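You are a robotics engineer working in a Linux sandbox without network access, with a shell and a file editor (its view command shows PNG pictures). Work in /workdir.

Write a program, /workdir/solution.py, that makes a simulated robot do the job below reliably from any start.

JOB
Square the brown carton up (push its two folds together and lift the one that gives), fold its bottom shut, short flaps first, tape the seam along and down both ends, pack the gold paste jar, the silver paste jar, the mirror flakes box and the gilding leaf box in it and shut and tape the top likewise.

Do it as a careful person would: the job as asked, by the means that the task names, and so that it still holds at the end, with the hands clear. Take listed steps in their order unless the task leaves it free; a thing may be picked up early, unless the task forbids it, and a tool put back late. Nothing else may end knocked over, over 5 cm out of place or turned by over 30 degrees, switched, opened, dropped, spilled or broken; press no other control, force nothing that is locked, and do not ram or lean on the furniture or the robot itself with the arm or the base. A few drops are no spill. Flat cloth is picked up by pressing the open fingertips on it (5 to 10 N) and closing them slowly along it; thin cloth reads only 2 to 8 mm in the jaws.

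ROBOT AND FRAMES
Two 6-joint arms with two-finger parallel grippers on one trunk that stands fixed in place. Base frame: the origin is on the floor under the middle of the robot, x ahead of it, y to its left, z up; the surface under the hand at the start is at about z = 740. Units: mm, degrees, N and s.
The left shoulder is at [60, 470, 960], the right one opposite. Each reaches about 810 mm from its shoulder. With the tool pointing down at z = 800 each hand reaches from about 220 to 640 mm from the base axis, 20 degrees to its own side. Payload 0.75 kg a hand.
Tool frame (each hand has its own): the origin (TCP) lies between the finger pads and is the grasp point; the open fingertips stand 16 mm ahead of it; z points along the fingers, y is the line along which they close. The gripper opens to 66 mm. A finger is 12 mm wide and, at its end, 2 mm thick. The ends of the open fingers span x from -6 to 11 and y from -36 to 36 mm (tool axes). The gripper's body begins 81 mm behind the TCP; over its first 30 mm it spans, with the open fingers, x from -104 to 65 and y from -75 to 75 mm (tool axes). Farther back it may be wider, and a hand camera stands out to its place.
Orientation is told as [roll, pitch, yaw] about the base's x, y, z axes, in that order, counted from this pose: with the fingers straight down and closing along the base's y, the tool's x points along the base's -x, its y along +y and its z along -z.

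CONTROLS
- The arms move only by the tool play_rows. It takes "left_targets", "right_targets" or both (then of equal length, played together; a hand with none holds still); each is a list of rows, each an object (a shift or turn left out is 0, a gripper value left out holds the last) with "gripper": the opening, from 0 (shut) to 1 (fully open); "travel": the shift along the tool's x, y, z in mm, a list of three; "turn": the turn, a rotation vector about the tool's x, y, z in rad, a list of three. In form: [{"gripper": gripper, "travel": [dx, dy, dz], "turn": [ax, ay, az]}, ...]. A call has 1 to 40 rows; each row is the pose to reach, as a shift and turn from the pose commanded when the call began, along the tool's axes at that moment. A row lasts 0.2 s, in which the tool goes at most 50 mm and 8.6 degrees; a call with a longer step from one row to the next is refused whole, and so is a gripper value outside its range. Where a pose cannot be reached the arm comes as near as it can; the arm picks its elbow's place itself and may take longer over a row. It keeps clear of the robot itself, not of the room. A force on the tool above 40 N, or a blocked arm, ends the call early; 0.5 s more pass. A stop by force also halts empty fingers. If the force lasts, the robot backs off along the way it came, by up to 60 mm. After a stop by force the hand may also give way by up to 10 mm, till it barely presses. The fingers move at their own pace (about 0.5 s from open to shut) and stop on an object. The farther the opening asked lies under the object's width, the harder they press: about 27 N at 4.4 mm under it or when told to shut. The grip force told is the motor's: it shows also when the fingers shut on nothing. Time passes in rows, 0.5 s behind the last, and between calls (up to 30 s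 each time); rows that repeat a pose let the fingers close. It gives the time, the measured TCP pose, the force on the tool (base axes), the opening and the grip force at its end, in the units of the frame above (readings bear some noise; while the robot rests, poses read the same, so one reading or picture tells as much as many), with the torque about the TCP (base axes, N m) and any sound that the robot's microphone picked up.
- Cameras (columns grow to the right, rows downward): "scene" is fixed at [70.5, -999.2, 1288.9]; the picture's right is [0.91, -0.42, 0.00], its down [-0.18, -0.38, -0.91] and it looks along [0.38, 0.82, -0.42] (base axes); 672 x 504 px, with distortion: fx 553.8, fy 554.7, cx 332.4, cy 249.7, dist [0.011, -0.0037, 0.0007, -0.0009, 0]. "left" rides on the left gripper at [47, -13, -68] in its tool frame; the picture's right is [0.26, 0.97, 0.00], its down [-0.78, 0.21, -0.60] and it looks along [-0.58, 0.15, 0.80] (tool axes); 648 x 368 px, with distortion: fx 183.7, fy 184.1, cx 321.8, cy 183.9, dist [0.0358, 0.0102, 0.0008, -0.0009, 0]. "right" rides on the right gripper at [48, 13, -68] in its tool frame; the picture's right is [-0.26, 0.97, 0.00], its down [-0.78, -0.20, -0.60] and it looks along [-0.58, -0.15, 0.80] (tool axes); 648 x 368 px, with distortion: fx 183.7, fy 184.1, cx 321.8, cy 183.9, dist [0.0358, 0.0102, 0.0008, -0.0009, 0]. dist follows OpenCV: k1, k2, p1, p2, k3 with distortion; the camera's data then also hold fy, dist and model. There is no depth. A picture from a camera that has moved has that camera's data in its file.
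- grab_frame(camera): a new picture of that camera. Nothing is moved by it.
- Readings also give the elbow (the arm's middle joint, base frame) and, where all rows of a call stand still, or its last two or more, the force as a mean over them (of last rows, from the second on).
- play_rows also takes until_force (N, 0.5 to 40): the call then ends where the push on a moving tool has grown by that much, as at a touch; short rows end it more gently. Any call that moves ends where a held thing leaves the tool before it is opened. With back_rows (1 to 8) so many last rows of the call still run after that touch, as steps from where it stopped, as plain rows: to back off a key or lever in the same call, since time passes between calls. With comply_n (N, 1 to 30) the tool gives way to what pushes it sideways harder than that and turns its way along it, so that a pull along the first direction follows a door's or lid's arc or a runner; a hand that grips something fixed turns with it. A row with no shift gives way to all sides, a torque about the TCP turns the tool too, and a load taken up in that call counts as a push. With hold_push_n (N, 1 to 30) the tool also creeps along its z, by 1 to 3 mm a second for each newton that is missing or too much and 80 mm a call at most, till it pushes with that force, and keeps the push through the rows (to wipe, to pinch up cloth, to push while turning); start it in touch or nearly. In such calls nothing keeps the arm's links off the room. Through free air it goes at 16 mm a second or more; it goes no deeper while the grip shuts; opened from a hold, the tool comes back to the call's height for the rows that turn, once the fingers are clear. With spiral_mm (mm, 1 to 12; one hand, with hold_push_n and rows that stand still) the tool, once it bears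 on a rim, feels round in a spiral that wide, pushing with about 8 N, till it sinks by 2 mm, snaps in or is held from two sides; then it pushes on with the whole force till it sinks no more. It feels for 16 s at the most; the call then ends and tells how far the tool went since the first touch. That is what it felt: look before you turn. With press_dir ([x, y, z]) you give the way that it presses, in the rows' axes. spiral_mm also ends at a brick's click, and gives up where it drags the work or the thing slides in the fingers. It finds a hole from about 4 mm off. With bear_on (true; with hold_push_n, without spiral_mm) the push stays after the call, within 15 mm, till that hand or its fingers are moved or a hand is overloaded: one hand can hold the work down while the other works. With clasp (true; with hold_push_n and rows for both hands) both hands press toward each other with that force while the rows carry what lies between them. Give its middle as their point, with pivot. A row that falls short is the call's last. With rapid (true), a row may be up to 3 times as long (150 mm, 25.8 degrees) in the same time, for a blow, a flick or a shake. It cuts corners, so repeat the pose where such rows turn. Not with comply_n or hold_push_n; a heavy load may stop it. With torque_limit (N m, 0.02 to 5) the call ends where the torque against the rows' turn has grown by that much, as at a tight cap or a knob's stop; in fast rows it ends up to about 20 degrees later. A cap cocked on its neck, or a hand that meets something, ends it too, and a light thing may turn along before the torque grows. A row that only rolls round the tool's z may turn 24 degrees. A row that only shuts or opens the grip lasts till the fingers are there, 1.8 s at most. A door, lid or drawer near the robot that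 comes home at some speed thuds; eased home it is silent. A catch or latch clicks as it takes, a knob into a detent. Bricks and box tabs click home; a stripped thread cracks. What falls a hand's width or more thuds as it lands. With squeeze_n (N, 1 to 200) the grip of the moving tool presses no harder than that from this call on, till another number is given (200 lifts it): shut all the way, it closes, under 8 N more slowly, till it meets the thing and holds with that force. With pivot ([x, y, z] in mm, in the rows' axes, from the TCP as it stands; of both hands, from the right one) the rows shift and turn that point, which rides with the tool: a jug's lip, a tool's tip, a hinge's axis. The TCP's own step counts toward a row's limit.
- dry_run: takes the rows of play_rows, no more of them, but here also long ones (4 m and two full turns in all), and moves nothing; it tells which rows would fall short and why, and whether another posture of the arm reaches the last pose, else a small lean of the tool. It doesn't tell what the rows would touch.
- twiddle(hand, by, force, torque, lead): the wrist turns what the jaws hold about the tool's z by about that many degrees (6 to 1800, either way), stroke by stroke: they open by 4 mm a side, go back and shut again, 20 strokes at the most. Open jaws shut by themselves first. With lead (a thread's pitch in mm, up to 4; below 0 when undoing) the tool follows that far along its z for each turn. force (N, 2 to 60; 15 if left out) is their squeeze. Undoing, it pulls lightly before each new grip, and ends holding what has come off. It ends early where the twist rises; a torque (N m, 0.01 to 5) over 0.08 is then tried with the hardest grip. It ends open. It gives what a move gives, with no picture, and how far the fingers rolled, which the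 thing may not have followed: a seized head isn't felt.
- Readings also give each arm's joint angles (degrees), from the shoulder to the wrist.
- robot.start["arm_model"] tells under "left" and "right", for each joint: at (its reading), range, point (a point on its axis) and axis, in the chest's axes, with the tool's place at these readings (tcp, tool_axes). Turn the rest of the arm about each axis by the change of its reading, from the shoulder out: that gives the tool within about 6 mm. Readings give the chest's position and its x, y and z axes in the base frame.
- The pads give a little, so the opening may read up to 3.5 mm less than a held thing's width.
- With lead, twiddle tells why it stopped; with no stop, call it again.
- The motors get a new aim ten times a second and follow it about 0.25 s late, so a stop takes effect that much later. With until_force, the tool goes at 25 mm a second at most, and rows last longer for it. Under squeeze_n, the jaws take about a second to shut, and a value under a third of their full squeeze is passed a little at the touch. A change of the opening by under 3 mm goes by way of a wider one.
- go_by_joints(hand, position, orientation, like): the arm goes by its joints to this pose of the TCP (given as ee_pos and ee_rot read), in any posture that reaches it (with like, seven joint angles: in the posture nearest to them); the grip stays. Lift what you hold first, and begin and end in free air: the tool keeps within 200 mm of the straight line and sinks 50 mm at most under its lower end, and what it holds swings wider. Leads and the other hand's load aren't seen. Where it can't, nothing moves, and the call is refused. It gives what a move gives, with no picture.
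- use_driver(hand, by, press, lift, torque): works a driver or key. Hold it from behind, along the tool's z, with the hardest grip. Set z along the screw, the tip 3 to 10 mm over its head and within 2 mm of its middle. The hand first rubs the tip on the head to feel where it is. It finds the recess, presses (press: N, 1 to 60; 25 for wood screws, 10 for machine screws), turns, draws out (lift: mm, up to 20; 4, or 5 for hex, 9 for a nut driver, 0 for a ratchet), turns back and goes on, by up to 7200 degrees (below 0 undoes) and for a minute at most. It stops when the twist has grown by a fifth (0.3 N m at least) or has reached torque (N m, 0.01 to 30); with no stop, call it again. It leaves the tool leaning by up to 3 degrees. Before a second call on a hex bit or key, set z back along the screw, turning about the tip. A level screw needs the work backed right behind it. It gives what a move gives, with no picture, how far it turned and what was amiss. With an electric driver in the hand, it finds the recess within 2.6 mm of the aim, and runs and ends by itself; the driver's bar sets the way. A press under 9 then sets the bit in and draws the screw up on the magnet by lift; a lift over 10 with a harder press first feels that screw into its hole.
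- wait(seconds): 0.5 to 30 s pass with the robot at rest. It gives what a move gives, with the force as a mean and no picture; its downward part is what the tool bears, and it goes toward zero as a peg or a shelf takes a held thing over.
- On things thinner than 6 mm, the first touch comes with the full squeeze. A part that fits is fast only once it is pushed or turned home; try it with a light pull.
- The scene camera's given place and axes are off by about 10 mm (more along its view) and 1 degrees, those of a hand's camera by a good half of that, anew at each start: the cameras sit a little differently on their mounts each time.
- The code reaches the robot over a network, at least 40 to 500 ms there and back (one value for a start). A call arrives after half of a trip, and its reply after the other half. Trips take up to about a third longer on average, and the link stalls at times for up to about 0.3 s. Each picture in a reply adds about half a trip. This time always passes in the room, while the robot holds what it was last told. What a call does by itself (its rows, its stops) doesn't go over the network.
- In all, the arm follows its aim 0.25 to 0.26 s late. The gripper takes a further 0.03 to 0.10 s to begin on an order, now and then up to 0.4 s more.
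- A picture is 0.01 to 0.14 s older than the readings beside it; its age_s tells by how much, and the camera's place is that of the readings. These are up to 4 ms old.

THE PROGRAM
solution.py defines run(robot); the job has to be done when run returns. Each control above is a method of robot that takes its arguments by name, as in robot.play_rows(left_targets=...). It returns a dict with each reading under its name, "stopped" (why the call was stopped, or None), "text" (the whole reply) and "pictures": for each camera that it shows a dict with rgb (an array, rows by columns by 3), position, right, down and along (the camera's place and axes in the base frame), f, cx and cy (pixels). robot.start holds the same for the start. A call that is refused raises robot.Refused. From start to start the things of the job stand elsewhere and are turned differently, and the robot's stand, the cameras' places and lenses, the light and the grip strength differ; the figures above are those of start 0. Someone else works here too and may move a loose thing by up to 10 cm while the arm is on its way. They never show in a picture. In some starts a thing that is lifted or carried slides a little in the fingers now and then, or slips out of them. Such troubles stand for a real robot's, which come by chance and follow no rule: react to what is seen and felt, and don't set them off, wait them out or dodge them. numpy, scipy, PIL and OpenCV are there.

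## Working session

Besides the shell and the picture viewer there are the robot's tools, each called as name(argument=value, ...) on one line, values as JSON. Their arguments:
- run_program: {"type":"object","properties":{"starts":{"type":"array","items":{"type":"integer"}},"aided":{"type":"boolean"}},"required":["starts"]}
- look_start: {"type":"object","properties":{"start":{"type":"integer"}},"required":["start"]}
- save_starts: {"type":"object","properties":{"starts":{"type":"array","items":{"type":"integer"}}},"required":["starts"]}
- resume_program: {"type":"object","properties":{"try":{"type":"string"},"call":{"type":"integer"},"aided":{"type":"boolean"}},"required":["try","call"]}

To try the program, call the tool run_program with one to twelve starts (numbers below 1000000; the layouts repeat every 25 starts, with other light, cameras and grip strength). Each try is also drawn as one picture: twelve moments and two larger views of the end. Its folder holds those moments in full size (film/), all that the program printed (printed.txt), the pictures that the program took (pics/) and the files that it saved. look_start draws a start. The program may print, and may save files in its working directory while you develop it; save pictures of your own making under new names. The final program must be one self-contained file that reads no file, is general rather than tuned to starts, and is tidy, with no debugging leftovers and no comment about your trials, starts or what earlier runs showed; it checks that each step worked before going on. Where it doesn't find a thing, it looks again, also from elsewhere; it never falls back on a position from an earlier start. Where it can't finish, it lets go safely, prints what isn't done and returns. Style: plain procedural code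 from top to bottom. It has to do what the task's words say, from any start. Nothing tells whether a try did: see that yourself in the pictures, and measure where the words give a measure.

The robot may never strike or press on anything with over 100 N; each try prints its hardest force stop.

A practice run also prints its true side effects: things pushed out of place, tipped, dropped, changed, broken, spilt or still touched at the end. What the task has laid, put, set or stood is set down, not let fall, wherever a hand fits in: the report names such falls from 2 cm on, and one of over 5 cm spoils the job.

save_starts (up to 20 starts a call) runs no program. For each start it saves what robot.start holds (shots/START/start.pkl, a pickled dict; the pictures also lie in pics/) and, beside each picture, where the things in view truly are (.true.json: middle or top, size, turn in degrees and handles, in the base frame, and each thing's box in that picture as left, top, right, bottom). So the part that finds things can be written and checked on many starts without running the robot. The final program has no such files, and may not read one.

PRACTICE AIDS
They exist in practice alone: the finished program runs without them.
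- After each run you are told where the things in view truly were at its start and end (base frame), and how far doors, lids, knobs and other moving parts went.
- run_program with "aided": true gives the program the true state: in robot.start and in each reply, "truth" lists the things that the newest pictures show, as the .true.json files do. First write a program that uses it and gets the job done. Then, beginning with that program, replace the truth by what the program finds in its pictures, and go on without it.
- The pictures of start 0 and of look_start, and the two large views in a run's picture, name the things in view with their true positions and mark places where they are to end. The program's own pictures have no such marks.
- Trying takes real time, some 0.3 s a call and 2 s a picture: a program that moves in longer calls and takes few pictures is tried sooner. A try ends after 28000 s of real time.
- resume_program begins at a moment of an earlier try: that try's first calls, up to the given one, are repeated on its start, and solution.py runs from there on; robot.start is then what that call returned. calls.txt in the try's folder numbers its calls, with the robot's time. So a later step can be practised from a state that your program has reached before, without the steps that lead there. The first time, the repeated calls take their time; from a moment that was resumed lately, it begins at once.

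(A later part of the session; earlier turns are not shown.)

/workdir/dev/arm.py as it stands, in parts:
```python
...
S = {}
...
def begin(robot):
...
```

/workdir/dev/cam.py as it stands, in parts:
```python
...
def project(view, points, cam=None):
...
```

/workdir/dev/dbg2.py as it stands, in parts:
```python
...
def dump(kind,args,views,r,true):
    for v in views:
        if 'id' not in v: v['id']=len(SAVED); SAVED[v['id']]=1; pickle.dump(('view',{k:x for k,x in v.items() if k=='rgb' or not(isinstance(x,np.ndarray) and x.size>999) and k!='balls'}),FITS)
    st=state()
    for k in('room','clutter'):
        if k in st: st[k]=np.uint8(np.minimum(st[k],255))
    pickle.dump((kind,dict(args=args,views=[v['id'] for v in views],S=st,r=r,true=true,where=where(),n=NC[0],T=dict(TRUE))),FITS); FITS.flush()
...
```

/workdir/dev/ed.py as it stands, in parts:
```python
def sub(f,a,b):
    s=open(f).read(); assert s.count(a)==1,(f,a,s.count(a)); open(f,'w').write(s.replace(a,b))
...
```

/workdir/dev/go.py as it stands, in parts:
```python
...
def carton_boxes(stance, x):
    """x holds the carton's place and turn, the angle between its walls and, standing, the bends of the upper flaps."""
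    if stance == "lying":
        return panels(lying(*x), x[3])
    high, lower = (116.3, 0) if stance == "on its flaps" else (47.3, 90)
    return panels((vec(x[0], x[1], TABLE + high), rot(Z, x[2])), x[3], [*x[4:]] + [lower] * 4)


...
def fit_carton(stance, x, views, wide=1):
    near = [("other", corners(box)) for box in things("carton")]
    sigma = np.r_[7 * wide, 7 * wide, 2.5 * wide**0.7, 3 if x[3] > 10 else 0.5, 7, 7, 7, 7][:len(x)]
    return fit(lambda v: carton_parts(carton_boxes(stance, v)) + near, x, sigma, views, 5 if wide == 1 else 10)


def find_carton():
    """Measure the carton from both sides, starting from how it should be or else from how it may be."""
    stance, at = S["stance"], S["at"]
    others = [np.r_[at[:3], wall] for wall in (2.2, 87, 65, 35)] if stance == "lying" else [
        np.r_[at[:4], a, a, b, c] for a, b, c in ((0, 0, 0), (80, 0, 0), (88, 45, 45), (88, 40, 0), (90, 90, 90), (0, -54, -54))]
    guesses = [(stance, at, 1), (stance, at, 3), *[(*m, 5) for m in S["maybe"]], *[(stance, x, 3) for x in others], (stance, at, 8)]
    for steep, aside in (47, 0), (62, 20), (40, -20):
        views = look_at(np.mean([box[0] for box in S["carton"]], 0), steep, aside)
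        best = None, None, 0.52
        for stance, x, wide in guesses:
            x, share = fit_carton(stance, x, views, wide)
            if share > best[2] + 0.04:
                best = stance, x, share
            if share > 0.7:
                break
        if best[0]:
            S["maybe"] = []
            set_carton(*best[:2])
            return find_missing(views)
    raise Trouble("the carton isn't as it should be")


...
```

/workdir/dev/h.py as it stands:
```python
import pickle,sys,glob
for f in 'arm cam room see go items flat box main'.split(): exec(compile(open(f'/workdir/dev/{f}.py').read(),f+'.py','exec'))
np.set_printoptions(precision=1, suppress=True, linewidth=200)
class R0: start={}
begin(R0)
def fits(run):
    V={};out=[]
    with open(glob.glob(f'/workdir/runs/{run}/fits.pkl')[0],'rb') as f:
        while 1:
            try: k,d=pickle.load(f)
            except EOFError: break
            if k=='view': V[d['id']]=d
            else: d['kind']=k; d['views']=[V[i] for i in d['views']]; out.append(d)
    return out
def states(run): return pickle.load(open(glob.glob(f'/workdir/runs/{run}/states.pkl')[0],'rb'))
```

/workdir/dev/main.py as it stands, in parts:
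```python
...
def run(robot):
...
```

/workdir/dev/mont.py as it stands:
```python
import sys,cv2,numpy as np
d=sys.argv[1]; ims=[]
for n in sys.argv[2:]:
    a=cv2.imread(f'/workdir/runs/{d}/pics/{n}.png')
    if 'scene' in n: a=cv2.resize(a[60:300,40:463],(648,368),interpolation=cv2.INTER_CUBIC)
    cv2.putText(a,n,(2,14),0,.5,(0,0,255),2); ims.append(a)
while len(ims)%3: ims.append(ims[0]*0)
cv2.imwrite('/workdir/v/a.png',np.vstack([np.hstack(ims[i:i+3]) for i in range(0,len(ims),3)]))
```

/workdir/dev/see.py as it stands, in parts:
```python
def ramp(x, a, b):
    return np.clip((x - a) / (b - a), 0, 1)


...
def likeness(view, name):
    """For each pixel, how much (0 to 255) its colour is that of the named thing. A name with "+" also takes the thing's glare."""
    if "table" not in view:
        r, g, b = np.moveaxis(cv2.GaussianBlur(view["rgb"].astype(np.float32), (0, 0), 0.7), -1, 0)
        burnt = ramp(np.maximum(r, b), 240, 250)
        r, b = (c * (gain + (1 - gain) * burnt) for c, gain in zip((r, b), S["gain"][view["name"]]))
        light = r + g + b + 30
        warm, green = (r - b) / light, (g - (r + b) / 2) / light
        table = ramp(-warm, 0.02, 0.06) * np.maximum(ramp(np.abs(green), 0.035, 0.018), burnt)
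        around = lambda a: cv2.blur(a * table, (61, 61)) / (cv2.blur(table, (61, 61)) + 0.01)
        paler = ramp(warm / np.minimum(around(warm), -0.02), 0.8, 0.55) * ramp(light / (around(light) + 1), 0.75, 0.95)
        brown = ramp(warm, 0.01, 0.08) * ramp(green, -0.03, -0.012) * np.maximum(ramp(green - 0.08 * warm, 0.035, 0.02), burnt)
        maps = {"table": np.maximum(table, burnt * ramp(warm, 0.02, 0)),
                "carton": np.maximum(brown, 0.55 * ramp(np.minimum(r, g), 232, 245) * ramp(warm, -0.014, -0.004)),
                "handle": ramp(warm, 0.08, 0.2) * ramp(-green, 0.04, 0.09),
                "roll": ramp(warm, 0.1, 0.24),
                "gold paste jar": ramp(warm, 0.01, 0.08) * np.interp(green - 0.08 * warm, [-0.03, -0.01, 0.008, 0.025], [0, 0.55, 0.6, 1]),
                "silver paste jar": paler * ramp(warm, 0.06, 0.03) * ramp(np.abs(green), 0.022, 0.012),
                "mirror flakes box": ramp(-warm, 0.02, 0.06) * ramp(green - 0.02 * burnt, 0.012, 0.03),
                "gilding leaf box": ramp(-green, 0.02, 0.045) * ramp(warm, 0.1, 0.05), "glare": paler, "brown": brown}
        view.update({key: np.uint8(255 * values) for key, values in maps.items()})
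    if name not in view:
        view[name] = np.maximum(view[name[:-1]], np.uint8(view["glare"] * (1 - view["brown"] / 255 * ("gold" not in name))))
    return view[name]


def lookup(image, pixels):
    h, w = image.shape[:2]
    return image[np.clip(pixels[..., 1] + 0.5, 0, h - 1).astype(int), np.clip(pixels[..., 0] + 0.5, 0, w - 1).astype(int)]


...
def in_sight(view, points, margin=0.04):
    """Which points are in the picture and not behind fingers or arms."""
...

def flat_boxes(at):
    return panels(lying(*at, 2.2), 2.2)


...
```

```bash
cd /workdir/dev; cat off.py; cat t30.py; sed -n 364,495p ../solution.py; nproc; free -g | head -2
```

```text
import pickle,glob,sys
for f in ['arm','cam']: exec(open(f'/workdir/dev/{f}.py').read())
np.set_printoptions(precision=1,suppress=True,linewidth=220)
def load(run):
    L=pickle.load(open(f'/workdir/runs/{run}/log.pkl','rb')); V=[]
    for e in L:
        S.setdefault('held',{h:np.zeros((0,4)) for h in SIDE}); S.update(e['S']); S['last']=e['r']; v=view_of(e['cam'],e['pic']); v['e']=e; v['T']={t['name'].replace('brown carton ', ''): t for t in e['r'].get('truth',[])}; V.append(v)
    return V
def rectify(v,F,xs,ys,z,k):
    gx,gy=np.meshgrid(np.arange(*xs,1/k),np.arange(ys[1],ys[0],-1/k))
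    uv=project(v,np.stack([gx,gy,0*gx+z],-1)@F[1].T+F[0]).astype(np.float32)
    im=cv2.remap(v['rgb'][...,::-1],uv[...,0],uv[...,1],cv2.INTER_CUBIC); o=im.copy()
    for x in range(xs[0],xs[1],20): cv2.line(o,(int((x-xs[0])*k),0),(int((x-xs[0])*k),9999),(0,255,0),1); cv2.putText(im,str(x),(int((x-xs[0])*k)+2,12),0,.4,(255,255,255))
    for y in range(ys[0],ys[1],20): cv2.line(o,(0,int((ys[1]-y)*k)),(9999,int((ys[1]-y)*k)),(0,255,0),1); cv2.putText(im,str(y),(2,int((ys[1]-y)*k)-2),0,.4,(255,255,255))
    return cv2.addWeighted(im,.75,o,.25,0)
__name__='x'; exec(open('t22.py').read()); __name__='__main__'
from multiprocessing import Pool
def strip(vs):
    for v in vs:
        for k in [k for k,x in v.items() if k=='balls' or k!='rgb' and isinstance(x,np.ndarray) and x.size>999]: del v[k]
def whiten(v,w):
    c=likeness(v,'carton'); r,g,b=np.moveaxis(cv2.GaussianBlur(v["rgb"].astype(np.float32), (0, 0), 0.7), -1, 0)
    v['carton']=np.maximum(c,np.uint8(255*w*ramp(np.minimum(r,g),232,245)*ramp((r-b)/(r+g+b+30),-0.014,-0.004)))
def job(n):
    F=fits(ALL[n].split('/')[-1]); begin(R0); balance_colours(F[0]['views']); gain=S['gain']; out=[]; seen=set()
    for d in F[1:]:
        if d['kind']!='carton' or len(d['args'])<3 or (d['n'] in seen and n!=221) or max((v['rgb'].min(2)>238).mean() for v in d['views'])<.01 or len(out)>(8 if n!=221 else 99) or 'find_carton' not in d['where']: continue
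        seen.add(d['n']); S.update(d['S'],gain=gain,size=dict(ITEMS)); r=[n,d['n']]
        for w in 0,.45,.6:
            for v in d['views']: whiten(v,w)
            x,s=fit_carton(*d['args'][:2],d['views'],d['args'][2]); r+=[s,np.linalg.norm(x[:2]-d['true'][:2])]
        strip(d['views']); out.append(r)
    return out
a=np.array(sum(Pool(2).imap(job,list(ALL)),[])); np.set_printoptions(precision=2); print(len(a)); print(a[(a[:,0]==221)&(a[:,1]==418)][:4]); a=a[(a[:,3]<15)&(a[:,0]!=221)]; print(np.percentile(a[:,2:],[0,5,50,95,100],0)); print(np.percentile(a[:,[4,6]]-a[:,[2]],[0,5,50,95,100],0).T)
def hand_balls(hand, opening):
    """Balls (x, y, z, radius in the tool's frame) that cover the hand; the first twelve are the fingers."""
    fingers = [(x, s * (opening / 2 + y), z, r) for x, y, z, r in ((3.5, 2, 11, 5), (2, 5, -5, 10), (-10, 12, -25, 11), (10, 12, -25, 11),
                                                                  (-16, 16, -48, 14), (16, 16, -48, 14)) for s in (-1, 1)]
    bar = [(x, y, -85, 16) for x in (-10, 10) for y in (-63, -38, -13, 13, 38, 63)]
    return np.array(fingers + bar + [(54, 13 * SIDE[hand], -82, 13), (33, 13 * SIDE[hand], -84, 9), (-92, 0, -113, 30),
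                                     (-52, 0, -125, 20), (-8, 0, -120, 34), (0, 0, -155, 38), (0, 0, -200, 36)])


def arm_balls(hand, q, opening, held=None):
    pose, elbow, wrist, _ = chain(hand, q)
    balls = np.vstack([hand_balls(hand, opening), (held or S["held"])[hand]])
    t = np.arange(1, 7)[:, None] / 6
    points = np.vstack([pose[0] + balls[:, :3] @ pose[1].T, wrist + t * (elbow - wrist), elbow + t[:4] * (shoulder(hand) - elbow)])
    return S["base"][hand][0] + points @ S["base"][hand][1].T, np.r_[balls[:, 3], [36] * 10]


def box_distance(points, box):
    p, R, half = box
    d = np.abs((points - p) @ R) - half
    return np.linalg.norm(np.maximum(d, 0), axis=-1) + np.minimum(d.max(-1), 0)


def clearance(hand, path, boxes, opening=66, first=0):
    """The least gap between the arm on this path and the boxes, leaving out the first balls."""
    balls = [arm_balls(hand, q, opening) for q in path]
    points = np.array([p[first:] for p, _ in balls])
    return min([(box_distance(points, box) - balls[0][1][first:]).min() for box in boxes] + [999])


def arm_gap(paths, opening=66):
    gaps = []
    for k in range(max(map(len, paths.values()))):
        (a, ra), (b, rb) = [arm_balls(h, paths[h][min(k, len(paths[h]) - 1)], opening) for h in SIDE]
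        gaps.append((np.linalg.norm(a[:, None] - b, axis=2) - ra[:, None] - rb).min())
    return min(gaps)


def ease(path):
    """Degrees that a joint path keeps from the joints' ends, the stretched elbow and the straight wrist."""
    q = np.array(path)
    return min((q - Q_MIN).min(), (Q_MAX - q).min(), (q[:, 2].min() - 20) / 2, np.abs(q[:, 4]).min() - 6)


def trace(hand, poses, q=None):
    """The joint path through these poses, or None where the arm can't follow them."""
    path = []
    for pose in poses:
        q = joints_for(hand, pose, q)
        if q is None or (path and np.abs(q - path[-1]).max() > 25):
            return None
        path.append(q)
    return path


TABLE_TOP = (vec(500, 0, TABLE - 100), np.eye(3), vec(1000, 2000, 100))
STAND = (vec(-120, 0, 733), np.eye(3), vec(300, 605, 100))
BOARD, FLAP = 3.4, 72
CORNERS = np.array([(x, y, z) for x in (-1, 1) for y in (-1, 1) for z in (-1, 1)])
ITEMS = {"gold paste jar": vec(52, 52, 36), "silver paste jar": vec(52, 52, 36),
         "mirror flakes box": vec(80, 46, 34), "gilding leaf box": vec(85, 50, 28)}
ROLLER, GUN_GRIP = vec(141.5, -51, 0), vec(-56, -17, 0)


def corners(box):
    return box[0] + (CORNERS * box[2]) @ box[1].T


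def block(pose, middle, half):
    return pose[0] + pose[1] @ middle, pose[1], vec(*half)


def drum(box):
    ring = [(*cs(a), z) for a in range(0, 360, 15) for z in (-1, 1)]
    return box[0] + (ring * box[2]) @ box[1].T


def panels(C, wall=90, bends=(0,) * 8):
    """The carton's walls and flaps as boxes. C's x runs along the seam and its z toward the end whose flaps are the
    first four bends: the short ones at -x and +x, then the long ones at -y and +y."""
    c, s = cs(wall)
    walls = [(-100 * X, vec(-s, -c, 0), 70, 41.6), (100 * X, vec(s, c, 0), 70, 41.6),
             (vec(70 * c, -70 * s, 0), -Y, 100, 45.5), (vec(-70 * c, 70 * s, 0), Y, 100, 45.5)]
    boxes = []
    for k, (middle, out, half, high) in enumerate(walls):
        middle, along = middle + out * BOARD / 2, vec(out[1], -out[0], 0)
        boxes.append((middle, np.column_stack([along, out, Z]), vec(half + 1, BOARD / 2, high + 1)))
        for end, bend in (1, bends[k]), (-1, bends[k + 4]):
            R = rot(along, end * bend) @ np.column_stack([along, out, Z])
            boxes.append((middle + end * (high * Z + FLAP / 2 * R[:, 2]), R, vec(half - 3, BOARD / 2, FLAP / 2)))
    return [compose(C, box) + box[2:] for box in boxes]


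def lying(x, y, yaw, wall):
    """The carton's pose as it lies on a long wall with its middle at x, y; z is toward the top flaps."""
    c, s = cs(wall)
    return compose((vec(x, y, TABLE), rot(Z, yaw)), (vec(70 * c, 0, BOARD + 70 * s), rot(X, -90)))


def item_box(name, at):
    return vec(at[0], at[1], TABLE + S["size"][name][2] / 2), rot(Z, at[2]), S["size"][name] / 2


def item_points(name, at, top_only=False):
    points = (drum if "jar" in name else corners)(item_box(name, at))
    return points[1::2] if top_only else points


def gun_on_table(at):
    return vec(at[0], at[1], TABLE + 29), rot(Z, at[2])


def gun_boxes(G):
    return [block(G, vec(-88, -17, 0), (65, 11, 17)), block(G, vec(36.5, 8.5, 0), (54, 54, 25)), block(G, vec(110, -40, 0), (44, 24, 29))]


def on_table(boxes):
    return [box for box in boxes if corners(box)[:, 2].min() < TABLE + 45]


def plan_gap(points, boxes):
    """How far points are from the boxes, seen from above."""
    gaps = [np.full(points.shape[:-1], 999.0)]
    for box in boxes:
        (x, y), size, yaw = cv2.minAreaRect(corners(box)[:, :2].astype(np.float32))
        gaps.append(box_distance(points, (vec(x, y, 0), rot(Z, yaw), vec(*size, 9999) / 2)))
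    return np.min(gaps, 0)


def gun_parts(G):
    return [("handle", corners(gun_boxes(G)[0])), ("roll", drum(gun_boxes(G)[1]))]

2
               total        used        free      shared  buff/cache   available
Mem:               3           0           3           0           0           3
```

```bash
cd /workdir/dev; sed -n 1,30p t22.py | cut -c1-260; sed -n 318,362p ../solution.py; python3 - <<'E'
import cv2,numpy as np,glob
a=cv2.imread('/workdir/runs/071_start418/pics/318_left.png')[...,::-1]
print(a[95:100,310:315].mean((0,1)),a[105:110,250:255].mean((0,1)),a[100:105,280:285].mean((0,1)))
for d in sorted(glob.glob('/workdir/runs/06[59]*')+glob.glob('/workdir/runs/07[01]*')):
    o=[]
    for c in 'left','right','scene':
        fs=sorted(glob.glob(d+f'/pics/*_{c}.png'))
        m=[cv2.blur(cv2.imread(f)[...,::-1],(5,5)).max((0,1)) for f in fs[:9]]
        M=[cv2.blur(cv2.imread(f)[...,::-1],(5,5)).max((0,1)) for f in fs[9::6]]
        o.append(f'{np.max(m,0)}{np.max(M,0)}')
    print(d[-12:],*o)
E
```

```text
import os; os.environ['OMP_NUM_THREADS']=os.environ['OPENBLAS_NUM_THREADS']='1'
exec(open('h.py').read())
def cal(d):
    V={}
    with open(d+'/fits.pkl','rb') as f:
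        while 1:
            try: k,x=pickle.load(f)
            except EOFError: return
            if k=='view': V[x['id']]=x
            elif k=='cal': return [V[i] for i in x['views']],x['true'],x['T']
            else: return
ALL={}
for d in sorted(glob.glob('/workdir/runs/0[4-6]*')):
    if os.path.exists(d+'/fits.pkl'):
        c=cal(d)
        if c and c[1].any(): ALL[int(d.split('start')[1])]=d
if __name__=='__main__':
  pickle.dump(ALL,open('/workdir/v/allcal.pkl','wb')); rows=[]
  for n,d in ALL.items():
    views,t,_=cal(d); r=[]
    inside=np.array([on_flat(t,u,v,8) for u in range(-60,200,10) for v in range(-80,81,10)])
    ring=np.array([on_flat(t,u,v,0) for u in range(-200,340,10) for v in range(-220,221,10) if max(abs(u-70)-170,abs(v)-116)>40]); ring=ring[(ring[:,0]>300)&(ring[:,1]<120)]
    for cam in 'left','right','scene':
        for P in ring,inside:
            px=np.vstack([lookup(cv2.blur(v['rgb'],(3,3)),project(v,P))[in_sight(v,P)] for v in views if v['name']==cam]).astype(float); px=px[px.max(1)<245]
            R,G,B=px.T; L=R+G+B+30; r+=[np.median((R-B)/L),np.median((G-(R+B)/2)/L),np.median(L)/1000]
    rows.append([n]+list(1000*np.array(r)))
  rows=np.array(rows); np.set_printoptions(precision=0); print(len(rows))
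  print(np.nanpercentile(rows[:,1:],[0,10,50,90,100],0)); print(rows[rows[:,0]==176][:,1:]); pickle.dump(rows,open('/workdir/v/cast.pkl','wb'))
  a=rows[:,1:].reshape(-1,6); a=a[np.isfinite(a).all(1)]; np.set_printoptions(precision=2); print(np.corrcoef(a.T)); print(a.std(0),(a[:,3]-a[:,0]).std(),(a[:,4]-a[:,1]).std())
def told_camera(pic):
    U, _, V = np.linalg.svd(np.column_stack([pic["right"], pic["down"], pic["along"]]))
    return vec(*pic["position"]), U @ V


def view_of(name, pic):
    view = dict(pic, name=name, seat=told_camera(pic), arms={h: (read_joints(h), width(h)) for h in SIDE})
    if name in SIDE:
        view["seat"] = compose(inverse(read_pose(name)), view["seat"])
        view["q"], view["width"] = view["arms"].pop(name)
    return view


def camera(view):
    name = view["name"]
    seat = nudge(view["seat"], S["mount"][name])
    return compose(pose_at(name, view["q"] + S["offset"][name]), seat) if name in SIDE else seat


def project(view, points, cam=None):
    p, R = cam or camera(view)
    c = (np.asarray(points, float) - p) @ R
    x, y = np.moveaxis(c[..., :2] / np.maximum(c[..., 2:], 1e-3), -1, 0)
    k1, k2, p1, p2 = view["dist"][:4]
    r = np.minimum(x * x + y * y, 9)
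    x, y = np.clip(x, -9, 9), np.clip(y, -9, 9)
    d = 1 + k1 * r + k2 * r * r
    return np.stack([view["f"] * (x * d + 2 * p1 * x * y + p2 * (r + 2 * x * x)) + view["cx"],
                     view["fy"] * (y * d + p1 * (r + 2 * y * y) + 2 * p2 * x * y) + view["cy"]], -1)


def rays(view, pixels):
    K = np.array([[view["f"], 0, view["cx"]], [0, view["fy"], view["cy"]], [0, 0, 1]])
    xy = cv2.undistortPointsIter(np.asarray(pixels, float).reshape(-1, 1, 2), K, vec(*view["dist"]), None, None, (3, 30, 1e-5))
    return np.c_[xy[:, 0], np.ones(len(xy))] @ camera(view)[1].T


def on_level(view, pixels, z):
    d, p = rays(view, pixels), camera(view)[0]
    return p + d * ((z - p[2]) / d[:, 2:])


def in_picture(view, pixels, margin=3):
    return ((pixels > margin) & (pixels < vec(*view["rgb"].shape[1::-1]) - 1 - margin)).all(-1)

[219.88 225.32 204.16] [217.56 220.4  186.84] [219.56 206.6  137.96]
065_start300 [255 255 255][255 255 255] [255 255 255][255 255 255] [255 255 255][255 255 255]
065_start301 [255 255 255][255 255 255] [229 232 231][213 215 214] [237 230 228][237 230 228]
065_start303 [255 255 255][255 255 255] [243 246 254][243 248 253] [255 255 255][255 255 255]
065_start304 [255 255 255][255 255 255] [255 255 255][255 255 255] [255 255 255][255 255 255]
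065_start306 [255 255 255][255 255 255] [255 255 255][255 255 255] [255 255 249][255 255 248]
065_start307 [255 255 255][255 255 255] [255 255 255][255 255 255] [255 255 255][255 255 255]
065_start308 [255 255 255][255 255 255] [255 255 255][255 255 255] [250 254 255][250 254 255]
065_start309 [255 255 255][255 255 255] [252 250 248][252 249 246] [234 233 234][233 232 234]
065_start313 [255 255 255][255 255 255] [255 255 255][255 255 255] [255 255 255][255 255 255]
065_start314 [254 255 255][249 255 255] [255 255 255][255 255 255] [255 243 235][255 245 236]
069_start303 [255 255 255][255 255 255] [243 249 253][254 255 255] [255 255 255][255 255 255]
069_start315 [255 255 255][255 255 255] [255 255 255][255 255 255] [246 243 245][245 242 245]
069_start317 [255 255 255][255 255 247] [255 255 255][255 255 255] [255 255 255][255 255 254]
069_start318 [255 255 255][255 255 255] [255 255 255][255 255 255] [251 255 255][251 255 255]
069_start321 [255 255 255][255 255 255] [255 255 255][255 255 255] [253 255 255][253 255 255]
069_start322 [255 255 255][255 255 255] [255 255 255][255 255 255] [255 255 247][255 254 248]
069_start324 [255 255 255][255 255 255] [255 255 255][255 255 255] [253 247 247][253 249 245]
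069_start353 [242 224 221][252 234 226] [255 255 255][255 255 255] [255 255 255][255 255 255]
070_start302 [255 255 255][254 255 254] [255 255 255][255 255 255] [255 251 247][255 251 247]
070_start305 [255 255 255][255 255 255] [255 255 255][255 255 255] [255 255 255][255 255 255]
070_start310 [255 255 255][255 255 255] [255 254 246][251 248 240] [252 246 246][253 246 243]
070_start311 [255 255 255][255 255 255] [255 255 255][255 255 255] [246 252 253][247 252 253]
070_start312 [255 251 252][255 252 250] [253 252 255][255 255 255] [252 252 252][250 251 253]
070_start318 [255 255 255][255 255 255] [255 255 255][255 255 255] [252 255 255][252 255 255]
070_start342 [234 231 232][234 231 234] [255 255 255][255 255 255] [255 255 255][255 255 255]
070_start343 [255 255 255][255 255 255] [255 255 255][255 255 255] [245 245 246][245 246 248]
071_start402 [255 255 255][255 255 255] [255 255 255][255 255 255] [255 254 253][255 254 252]
071_start405 [255 253 251][255 255 254] [255 255 255][255 255 255] [255 255 255][255 255 255]
071_start410 [255 255 255][255 255 255] [255 255 255][255 255 251] [255 255 255][255 255 255]
071_start411 [255 255 255][255 255 255] [255 255 255][255 255 255] [255 255 255][255 255 255]
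071_start412 [255 255 255][255 255 255] [255 255 255][255 255 255] [249 247 244][250 247 244]
071_start415 [255 255 255][255 255 255] [255 255 255][255 255 255] [255 255 255][255 255 255]
071_start416 [255 255 255][255 255 255] [255 255 255][255 255 255] [255 255 255][255 255 255]
071_start417 [255 255 255][255 255 255] [255 255 255][255 255 255] [246 247 251][248 247 251]
071_start418 [255 255 255][255 255 255] [255 255 255][255 255 255] [255 255 255][255 255 255]
071_start419 [255 255 255][255 255 255] [255 255 255][255 255 255] [253 253 250][253 253 250]
```

```bash
cd /workdir/dev; cat h.py | cut -c1-240; cat ed.py; du -sh ../runs/06[0-9]*/fits.pkl | wc -l; df -h /workdir | tail -1; sed -n 1084,1297p ../solution.py
```

```text
import pickle,sys,glob
for f in 'arm cam room see go items flat box main'.split(): exec(compile(open(f'/workdir/dev/{f}.py').read(),f+'.py','exec'))
np.set_printoptions(precision=1, suppress=True, linewidth=200)
class R0: start={}
begin(R0)
def fits(run):
    V={};out=[]
    with open(glob.glob(f'/workdir/runs/{run}/fits.pkl')[0],'rb') as f:
        while 1:
            try: k,d=pickle.load(f)
            except EOFError: break
            if k=='view': V[d['id']]=d
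            else: d['kind']=k; d['views']=[V[i] for i in d['views']]; out.append(d)
    return out
def states(run): return pickle.load(open(glob.glob(f'/workdir/runs/{run}/states.pkl')[0],'rb'))
def sub(f,a,b):
    s=open(f).read(); assert s.count(a)==1,(f,a,s.count(a)); open(f,'w').write(s.replace(a,b))
def cut(f,a,b,new):
    s=open(f).read(); i=s.index(a); j=s.index(b,i) if b else len(s); open(f,'w').write(s[:i]+new+s[j:])
55
/dev/vda        252G   24G   58G  30% /
def zone(at, u0, u1, half):
    return block((vec(at[0], at[1], TABLE), rot(Z, at[2])), (u0 + u1) / 2 * X, ((u1 - u0) / 2, half, 1))


WORK_ZONE = [zone(WORK, -118, 118, 88), zone(WORK, -175, 190, 42)]
OPEN_CARTON = carton_boxes("upright", np.r_[WORK, 90, 0, 0, -55, -55])


def fits_in(hand, pose, boxes, gap=6):
    """Whether the open hand can come down to this pose and leave it again."""
    path = trace(hand, [pose, away(pose, 70)])
    return bool(path) and ease(path) > 2.5 and min(clearance(hand, path, boxes + [STAND]), clearance(hand, path, [TABLE_TOP], first=12)) > gap


def grasp_pose(name, at, heading, lean, side):
    R = rot(Z, heading) @ rot(X, side) @ rot(Y, -lean) @ DOWN
    return tip(vec(at[0], at[1], TABLE + max(S["size"][name][2] - 16, 4 + 0.58 * abs(side))), R)


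def grasps(name, at, boxes, packing, gap=6, hands=BOTH):
    """The ways to take hold of an item, best first: hand, heading, lean and sideways lean."""
    ways = []
    for hand in (hand for hand in hands if stretch(hand, at) < 760):
        ahead = bearing(hand, at)
        headings = [(ahead + turn, 0) for turn in range(-140, 141, 20)] if "jar" in name else [
            (at[2] + turn + off, off) for turn in (0, 180) for off in (0, -14, 14)]
        for (heading, off), lean, side in product(headings, (10, 18, 28) if packing else (-15, 0, 10, 18, 28, 42), (0, -7, 7)):
            turn = abs(wrap(heading - ahead))
            cost = abs(lean - 15) + 3 * abs(side) + 3 * abs(off) + turn / 6 + max(turn - 80, 0) / 2 + stretch(hand, at) / 10
            ways.append((cost, hand, heading, lean, side))
    return (way[1:] for way in sorted(ways) if fits_in(way[1], grasp_pose(name, at, *way[2:]), boxes, gap))


def still_there(name, hand):
    before = S["items"][name]
    find_item(name, look(hand))
    return np.linalg.norm(S["items"][name][:2] - before[:2]) < 5


def take_item(name, plan):
    """Pick an item up. plan gives the grasp, and whatever goes with it, for where the item is."""
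    for _ in range(6):
        way, rest = plan()
        hand, before = way[0], S["items"][name]
        travel({OTHER[hand]: REST[OTHER[hand]], hand: away(grasp_pose(name, before, *way[1:]), 65)}, {hand: 1})
        views = look(hand)
        find_item(name, views)
        if find_missing(views):
            continue
        at = S["items"][name]
        turn = wrap(at[2] - before[2], 180) * ("box" in name)
        pose = grasp_pose(name, at, way[1] + turn, *way[2:])
        if steps(aim(hand), away(pose, 65), 10, 8) > 1 or not trace(hand, [pose]):
            continue
        move({hand: away(pose, 32)}, mm=15)
        settle(hand, within=2.5)
        if still_there(name, hand) and steps(aim(hand), pose, 35, 1) < 1:
            move({hand: pose}, mm=10)
            if tool(hand)[0][2] - pose[0][2] < 8 and -9 < jaws(hand, 0) - S["size"][name][1] < 6:
                break
            jaws(hand, 1)
            move({hand: away(pose, 65)}, mm=20)
            find_item(name, [])
    else:
        raise Trouble(f"I didn't get hold of the {name}")
    S["holds"][hand], S["held"][hand] = name, np.array([(3.5, 0, 16, S["size"][name][0] / 2 + 2)])
    S["home"] = hand, name, S["items"].pop(name), pose
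    move({hand: away(pose, 70)}, mm=20)
    return hand, rest


def plan_drag(name):
    """A hand, and its poses with the fingertips on the item, that draw the item to where it can be grasped. They press far
    enough behind its leading edge for it not to tip."""
    at, size, boxes = S["items"][name], S["size"][name], things(name)
    hands = sorted(BOTH, key=lambda hand: stretch(hand, at))
    for packing, far, turn, hand in product((True, False), (70, 110, 150, 200), sorted(range(-160, 161, 20), key=abs), hands):
        way = -vec(*cs(bearing(hand, at) + turn), 0)
        places = np.linspace(at, at + far * way, 9)
        rims = np.array([item_points(name, place) for place in places])
        gaps = np.min([plan_gap(rims, on_table(boxes)), lookup(S["clutter"], cell_of(rims)), lookup(S["room"], cell_of(rims))], (0, 2))
        if gaps[1:].min() < min(gaps[0], 8) - 1 or not all(any(grasps(name, place, boxes, packing)) for place in places[-2:]):
            continue
        edge = size[0] / 2 if "jar" in name else 0.5 / np.max(np.abs(way @ rot(Z, at[2])) / size)
        lead = min(max(edge - 1.35 * size[2], 10 - edge), 7 * ramp(stretch(hand, at), 735, 760))
        points = places * (1, 1, 0) + lead * way + (TABLE + size[2]) * Z
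        leans = np.interp(stretch(hand, points), [450, 600, 700, 765], [0, 14, 39, 58])
        for side, more, heading in product((0, -15, 15), (0, 12, -12, 25), (0, 30, -30, 70, -70)):
            turns = [slant(rot(Z, bearing(hand, p)), side, -lean - more, heading) for p, lean in zip(points, leans)]
            poses = [tip(p, R, (8, np.clip(-30 * R[2, 1], -7, 7), 16)) for p, R in zip(points, turns)]
            path = trace(hand, [up(poses[0], 40), *poses, up(poses[-1], 40)])
            if path and ease(path) > 1 and clearance(hand, path, boxes + [STAND, TABLE_TOP], 10) > 4:
                return hand, poses, places[-1]
    raise Trouble(f"I can't get at the {name}")


def drag(name):
    hand, poses, to = plan_drag(name)
    travel({OTHER[hand]: REST[OTHER[hand]], hand: up(poses[0], 40)}, {hand: 1})
    if still_there(name, hand) and steps(aim(hand), poses[0], 43, 1) < 1:
        move({hand: up(poses[0], 10)}, mm=8, grip={hand: 0.15})
        move({hand: poses[0]}, mm=3, push={hand: -7 * Z})
        play({hand: solve(hand, [between(a, b, t) for a, b in zip(poses, poses[1:]) for t in (0.33, 0.67, 1)])})
        move({hand: up(poses[-1], 15)}, mm=5, push={hand: 0 * Z})
        move({hand: up(poses[-1], 50)}, grip={hand: 1})
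        S["items"][name] = to
        find_item(name, look(hand))


def bring_in_reach(name):
    for _ in range(4):
        if not any(grasps(name, S["items"][name], things(name), False)):
            drag(name)


def let_go(hand, pose):
    """Lower the held item to this pose and open the fingers."""
    name = S["holds"][hand]
    if width(hand) < 15:
        raise Trouble(f"the {name} has slipped from the fingers")
    move({hand: pose}, mm=5)
    jaws(hand, (S["size"][name][1] + 13) / 66)
    S["holds"][hand], S["held"][hand] = None, NOTHING


def free_spots(hand, name, zones):
    """The places and turns outside these zones at which a hand may set an item down, and the item's two ends there."""
    cells = GRID[::2, ::2][stretch(hand, GRID[::2, ::2]) < 665]
    spots = np.vstack([np.c_[cells[:, :2], bearing(hand, cells.T) + turn] for turn in (0, -25, 25, -50, 50)])
    half = 20 * ("box" in name) * np.c_[np.transpose(cs(spots[:, 2])), 0 * spots[:, 2]]
    ends = np.stack([spots - half, spots + half])
    free = ((lookup(S["room"], cell_of(ends)) > 28) & (lookup(S["clutter"], cell_of(ends)) > 65) & (plan_gap(ends, zones) > 42)
            & (plan_gap(ends, things(name)) > 46) & (plan_gap(ends, gun_boxes(gun_on_table(S["gun"]))) > 100)).all(0)
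    return spots[free], ends[:, free]


def parking(name, at, now, later, hands=BOTH):
    """The cheapest grasp and free place to put an item aside: outside the zones needed now and, if it can be, later.
    If the only hand that reaches it has no such place, it passes the item to where the other hand can take it on."""
    def can_set(spot):
        return fits_in(hand, grasp_pose(name, spot, spot[2], *way[2:]), boxes, 10)
    boxes, found = things(name), []
    ways = [way for hand in hands for way in islice(grasps(name, at, boxes, False, 6, [hand]), 1)]
    for way in ways:
        hand = way[0]
        spots, ends = free_spots(hand, name, now)
        cost = (np.linalg.norm(spots[:, :2] - at[:2], axis=1) + 2000 * (plan_gap(ends, later) < 42).any(0)
                + 3 * np.maximum(np.abs(stretch(hand, spots) - 450) - 120, 0) + 2 * np.abs(spots[:, 2] - bearing(hand, spots.T)))
        order = np.argsort(cost)
        for k in np.r_[order[:300], order[300::20]]:
            if can_set(spots[k]) and (cost[k] > 2000 or fits_in(hand, grasp_pose(name, spots[k], spots[k, 2], 24, 0), OPEN_CARTON, 15)):
                found.append((cost[k] + 4 * way[2] + 6 * abs(way[3]), way, spots[k]))
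                break
    if len(ways) == 1 < len(hands) and all(f[0] > 2000 for f in found):
        spots = free_spots(hand, name, [])[0]
        cost = np.max([stretch(h, spots) + 2 * np.abs(spots[:, 2] - bearing(h, spots.T)) for h in BOTH], 0)
        for spot in spots[np.argsort(cost)[:400:8]]:
            if can_set(spot) and any(grasps(name, spot, boxes, False, 12, [OTHER[hand]])):
                onward = parking(name, spot, now, later, [OTHER[hand]])
                found += [(onward[0] + 300, way, spot)] if onward else []
                break
    return min(found, key=lambda f: f[0], default=None)


def put_aside(name, now, later):
    def plan():
        bring_in_reach(name)
        found = parking(name, S["items"][name], now, later)
        if not found:
            raise Trouble(f"there is no room to put the {name} aside")
        _, way, to = found
        return way, (to, grasp_pose(name, to, to[2], *way[2:]))
    hand, (to, pose) = take_item(name, plan)
    travel({hand: away(pose, 70)})
    move({hand: away(pose, 18)}, mm=12)
    if tool(hand)[0][2] - aim(hand)[0][2] > 9:
        raise Trouble(f"something lies where the {name} was to go")
    settle(hand, within=3)
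    let_go(hand, pose)
    S["items"][name] = to
    move({hand: away(pose, 65)}, mm=20)
    find_item(name, look(hand))


def in_the_way(zones):
    return [name for name, at in S["items"].items() if plan_gap(np.vstack([item_points(name, at), at]), zones).min() < 4]


def make_room(now, later):
    """Move the items out of the zones needed now. Those that will be in the way later, or hard to pack, go too if there is
    a place where they can stay; the ones farthest from the right hand have the least choice and go first."""
    S["needed"] = now
    for _ in range(12):
        urgent = in_the_way(now)
        awkward = [n for n, at in S["items"].items() if n in in_the_way(later) or not any(grasps(n, at, OPEN_CARTON, True, 12))]
        for name in sorted(set(urgent + awkward), key=lambda n: -stretch("right", S["items"][n])):
            found = parking(name, S["items"][name], now, later)
            if found and (name in urgent or found[0] < 2000):
                break
        else:
            if not urgent:
                return
            name = urgent[0]
        put_aside(name, now, later)
    if in_the_way(now):
        raise Trouble("I can't make room on the table")


def keep_room():
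    """Take away what has got in the way since room was made, where that can be done."""
    for name in in_the_way(S["needed"]):
        if not S["holds"]["right"] and parking(name, S["items"][name], S["needed"], WORK_ZONE):
            put_aside(name, S["needed"], WORK_ZONE)
```

```bash
cd /workdir/dev; python3 - <<'E'
exec(open('ed.py').read())
sub('see.py','''        burnt = ramp(np.maximum(r, b), 240, 250)
''','''        white = max(205, np.percentile(np.maximum(r, b)[::3, ::3], 99.9))
        burnt = ramp(np.maximum(r, b) / white, 0.94, 0.98)
''')
sub('see.py','ramp(np.minimum(r, g), 232, 245)','ramp(np.minimum(r, g) / white, 0.91, 0.96)')
sub('see.py','''def flat_boxes(at):''','''def belied(boxes, views):
    """The share of the carton's most doubtful panel where the pictures show something else."""
    spots = np.array(list(product(np.linspace(-0.8, 0.8, 7), [0], np.linspace(-0.7, 0.7, 4))))
    points = np.vstack([p + (spots * half) @ R.T for p, R, half in boxes])
    seen = np.array([in_sight(view, points) for view in views])
    other = seen & [lookup(likeness(view, "carton"), project(view, points)) < 60 for view in views]
    return (other.sum(0).reshape(len(boxes), -1).sum(1) / (seen.sum(0).reshape(len(boxes), -1).sum(1) + 20)).max()


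def flat_boxes(at):''')
E
cat > t31.py <<'E'
import os; os.environ['OMP_NUM_THREADS']=os.environ['OPENBLAS_NUM_THREADS']='1'
exec(open('h.py').read())
from multiprocessing import Pool
def strip(vs):
    for v in vs:
        for k in [k for k,x in v.items() if k=='balls' or k!='rgb' and isinstance(x,np.ndarray) and x.size>999]: del v[k]
H=((0, 0, 0), (80, 0, 0), (88, 45, 45), (88, 40, 0), (90, 90, 90), (0, -54, -54))
def job(run):
    F=fits(run); out=[]; seen=set()
    for d in F[1:]:
        if d['kind']!='carton' or d['n'] in seen or 'find_carton' not in d['where'] or d['args'][0]=='lying': continue
        seen.add(d['n']); begin(R0); S.update(d['S']); 
        if not S['gain']: S['gain']=dict.fromkeys(('left','right','scene'),(1,1))
        x,s=fit_carton(*d['args'][:2],d['views'],d['args'][2])
        r=[int(run[:3]),int(run[9:]),d['n'],*d['args'][1][[4,6]],100*d['r'][1],100*s,np.linalg.norm(d['r'][0][:2]-d['true'][:2]),np.linalg.norm(x[:2]-d['true'][:2]),100*belied(carton_boxes(d['args'][0],x),d['views'])]
        r+=[100*belied(carton_boxes(d['args'][0],np.r_[x[:4],a,a,b,c]),d['views']) for a,b,c in H]
        strip(d['views']); out.append(r)
    return out
runs=[d.split('/')[-2] for d in sorted(glob.glob('/workdir/runs/06[49]*/fits.pkl')+glob.glob('/workdir/runs/07*/fits.pkl'))]
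a=np.array(sum(Pool(2).imap(job,runs),[])); pickle.dump(a,open('/workdir/v/t31.pkl','wb')); np.set_printoptions(precision=0); print(len(runs),len(a))
print(a[a[:,1]==418].astype(int)); print(np.percentile(np.c_[a[:,5:10],a[:,6]-a[:,5]],[0,1,5,50,95,99,100],0))
for name,m in ('shut',a[:,4]>80),('half',abs(a[:,4]-45)<10),('open',(abs(a[:,4])<15)&(a[:,3]<20)),('short',(abs(a[:,4])<15)&(a[:,3]>60)),('splay',a[:,4]<-40): print(name,m.sum()); print(np.percentile(a[m,9:],[0,5,50,95,100],0))
E
time python3 t31.py
```

```text
29 489
[[ 74 418 155   0   0  89  89   3   3  14  14  14  14  14  14  15]
 [ 74 418 170  75   0  79  79   1   1  27  56  27  27  27  27  56]
 [ 74 418 178  74  -3  78  78   1   1  27  55  27  27  27  27  55]
 [ 74 418 197  74  -3  85  85   2   2   8  42   8   8   8   8  42]
 [ 74 418 215  88   0  79  79   2   2   8  35   8   8   8   8  35]
 [ 74 418 229  88  45  79  79   2   2  28  36  35  28  35  26  36]
 [ 74 418 309  90  90  59  58   3   3  29  56  44  43  44  29  56]
 [ 74 418 328   0   0  83  84   2   1   1   9   1   1   1   1  18]
 [ 74 418 341   0 -54  78  78   4   4  12  14  14   3   7   3  13]
 [ 74 418 380  18 -55  81  81   4   4  13  16  16   1   7   0  13]
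 [ 74 418 407  21 -55  80  80   4   4  11  14  14   3   8   6  13]
 [ 74 418 443  19 -55  80  80   4   4  14  22  22  14  14  14  14]
 [ 74 418 463  18 -55  79  81   4   4  21  21  21  21  21  21  21]
 [ 74 418 476   0  -6  86  86   3   3  11  11  11  11  11  11  12]
 [ 74 418 490  75  -5  80  80   3   3  22  46  22  14  14  14  46]
 [ 74 418 515  88  45  78  78   3   3  28  48  36  28  36  26  48]
 [ 74 418 585  90  90  52  57   3   3  32  70  47  35  47  27  70]
 [ 74 418 591   3   0  60  60   3   3  73  74  40  34  40  27  74]
 [ 74 418 615   6   0  64  64   3   3  73  73  28   9  22   1  73]
 [ 74 418 685  90  90  53  55   3   3  29  73  39  32  39  26  73]
 [ 74 418 691   0   0  60  60   3   3  73  72  26  30  32  18  72]
 [ 74 418 716   1   0  60  60   3   3  75  74  36  32  36  22  74]
 [ 74 418 744   2   0  65  65   3   3  69  69  25  15  23   1  69]
 [ 74 418 818  90  90  54  54   3   3  32  72  46  39  46  26  72]]
[[24. 25.  0.  0.  0. -8.]
 [59. 59.  0.  0.  0. -2.]
 [70. 72.  0.  0.  0. -1.]
 [87. 88.  1.  1.  5.  0.]
 [96. 96.  4.  4. 28.  3.]
 [97. 97.  7.  6. 57.  6.]
 [98. 98. 59. 60. 75. 10.]]
shut 63
[[ 0. 27. 12.  9. 15.  0. 27.]
 [ 0. 34. 15. 13. 17.  0. 34.]
 [ 3. 53. 27. 21. 26.  3. 53.]
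 [32. 79. 56. 39. 49. 28. 79.]
 [55. 80. 56. 55. 56. 55. 80.]]
half 67
[[ 1. 18. 13.  2. 14.  1. 22.]
 [ 2. 23. 15.  6. 17.  1. 23.]
 [ 6. 38. 25. 17. 25.  5. 38.]
 [28. 58. 54. 30. 46. 27. 58.]
 [37. 62. 55. 37. 55. 37. 63.]]
open 96
[[ 0.  0.  0.  0.  0.  0. 11.]
 [ 0.  0.  0.  1.  1.  0. 12.]
 [ 6.  7.  8.  8.  8.  7. 17.]
 [37. 37. 26. 22. 23. 21. 49.]
 [75. 74. 40. 35. 40. 28. 74.]]
short 112
[[ 0. 22.  0.  2.  1.  0. 22.]
 [ 1. 24.  1.  4.  2.  1. 24.]
 [ 4. 43.  4.  7.  6.  4. 43.]
 [19. 71. 19. 18. 18. 18. 71.]
 [32. 74. 32. 32. 32. 32. 74.]]
splay 151
[[ 0.  2.  2.  0.  1.  0.  0.]
 [ 0.  2.  2.  1.  2.  0.  0.]
 [10. 11. 11.  8.  8.  8. 10.]
 [26. 26. 26. 26. 26. 26. 26.]
 [41. 41. 41. 41. 41. 41. 41.]]
real	2m45.826s
user	4m54.150s
sys	0m7.199s
```

```bash
cd /workdir/dev; python3 - <<'E'
exec(open('ed.py').read())
sub('go.py','''        best = None, None, 0.52
''','''        best = None, None, 0.3
''')
sub('go.py','''            if share > best[2] + 0.04:
                best = stance, x, share
            if share > 0.7:
''','''            merit = share - belied(carton_boxes(stance, x), views) / 2
            if share > 0.52 and merit > best[2] + 0.04:
                best = stance, x, merit
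            if share > 0.7 and merit > 0.55:
''')
E
ls ../runs/071_start418/pics | grep png | awk -F_ '$1>382' | tr '\n' ' '; python3 mont.py 071_start418 223_right 345_right 351_right 361_right 372_right 383_right 399_right 403_right 405_right; python3 -c "
import cv2;a=cv2.imread('/workdir/v/a.png');cv2.imwrite('/workdir/v/a.png',cv2.resize(a,None,fx=.8,fy=.8,interpolation=cv2.INTER_AREA))"
```

```text
383_right.png 399_right.png 400_left.png 401_scene.png 403_right.png 405_right.png 406_left.png 407_scene.png 409_right.png 410_left.png 411_scene.png 413_left.png 414_right.png 415_scene.png 417_right.png 418_left.png 419_scene.png 421_right.png 422_left.png 423_scene.png 427_right.png 428_left.png 429_scene.png 431_right.png 433_right.png 434_left.png 435_scene.png 437_right.png 438_left.png 439_scene.png 441_left.png 442_right.png 443_scene.png 445_right.png 446_left.png 447_scene.png 449_right.png 450_left.png 451_scene.png 
```

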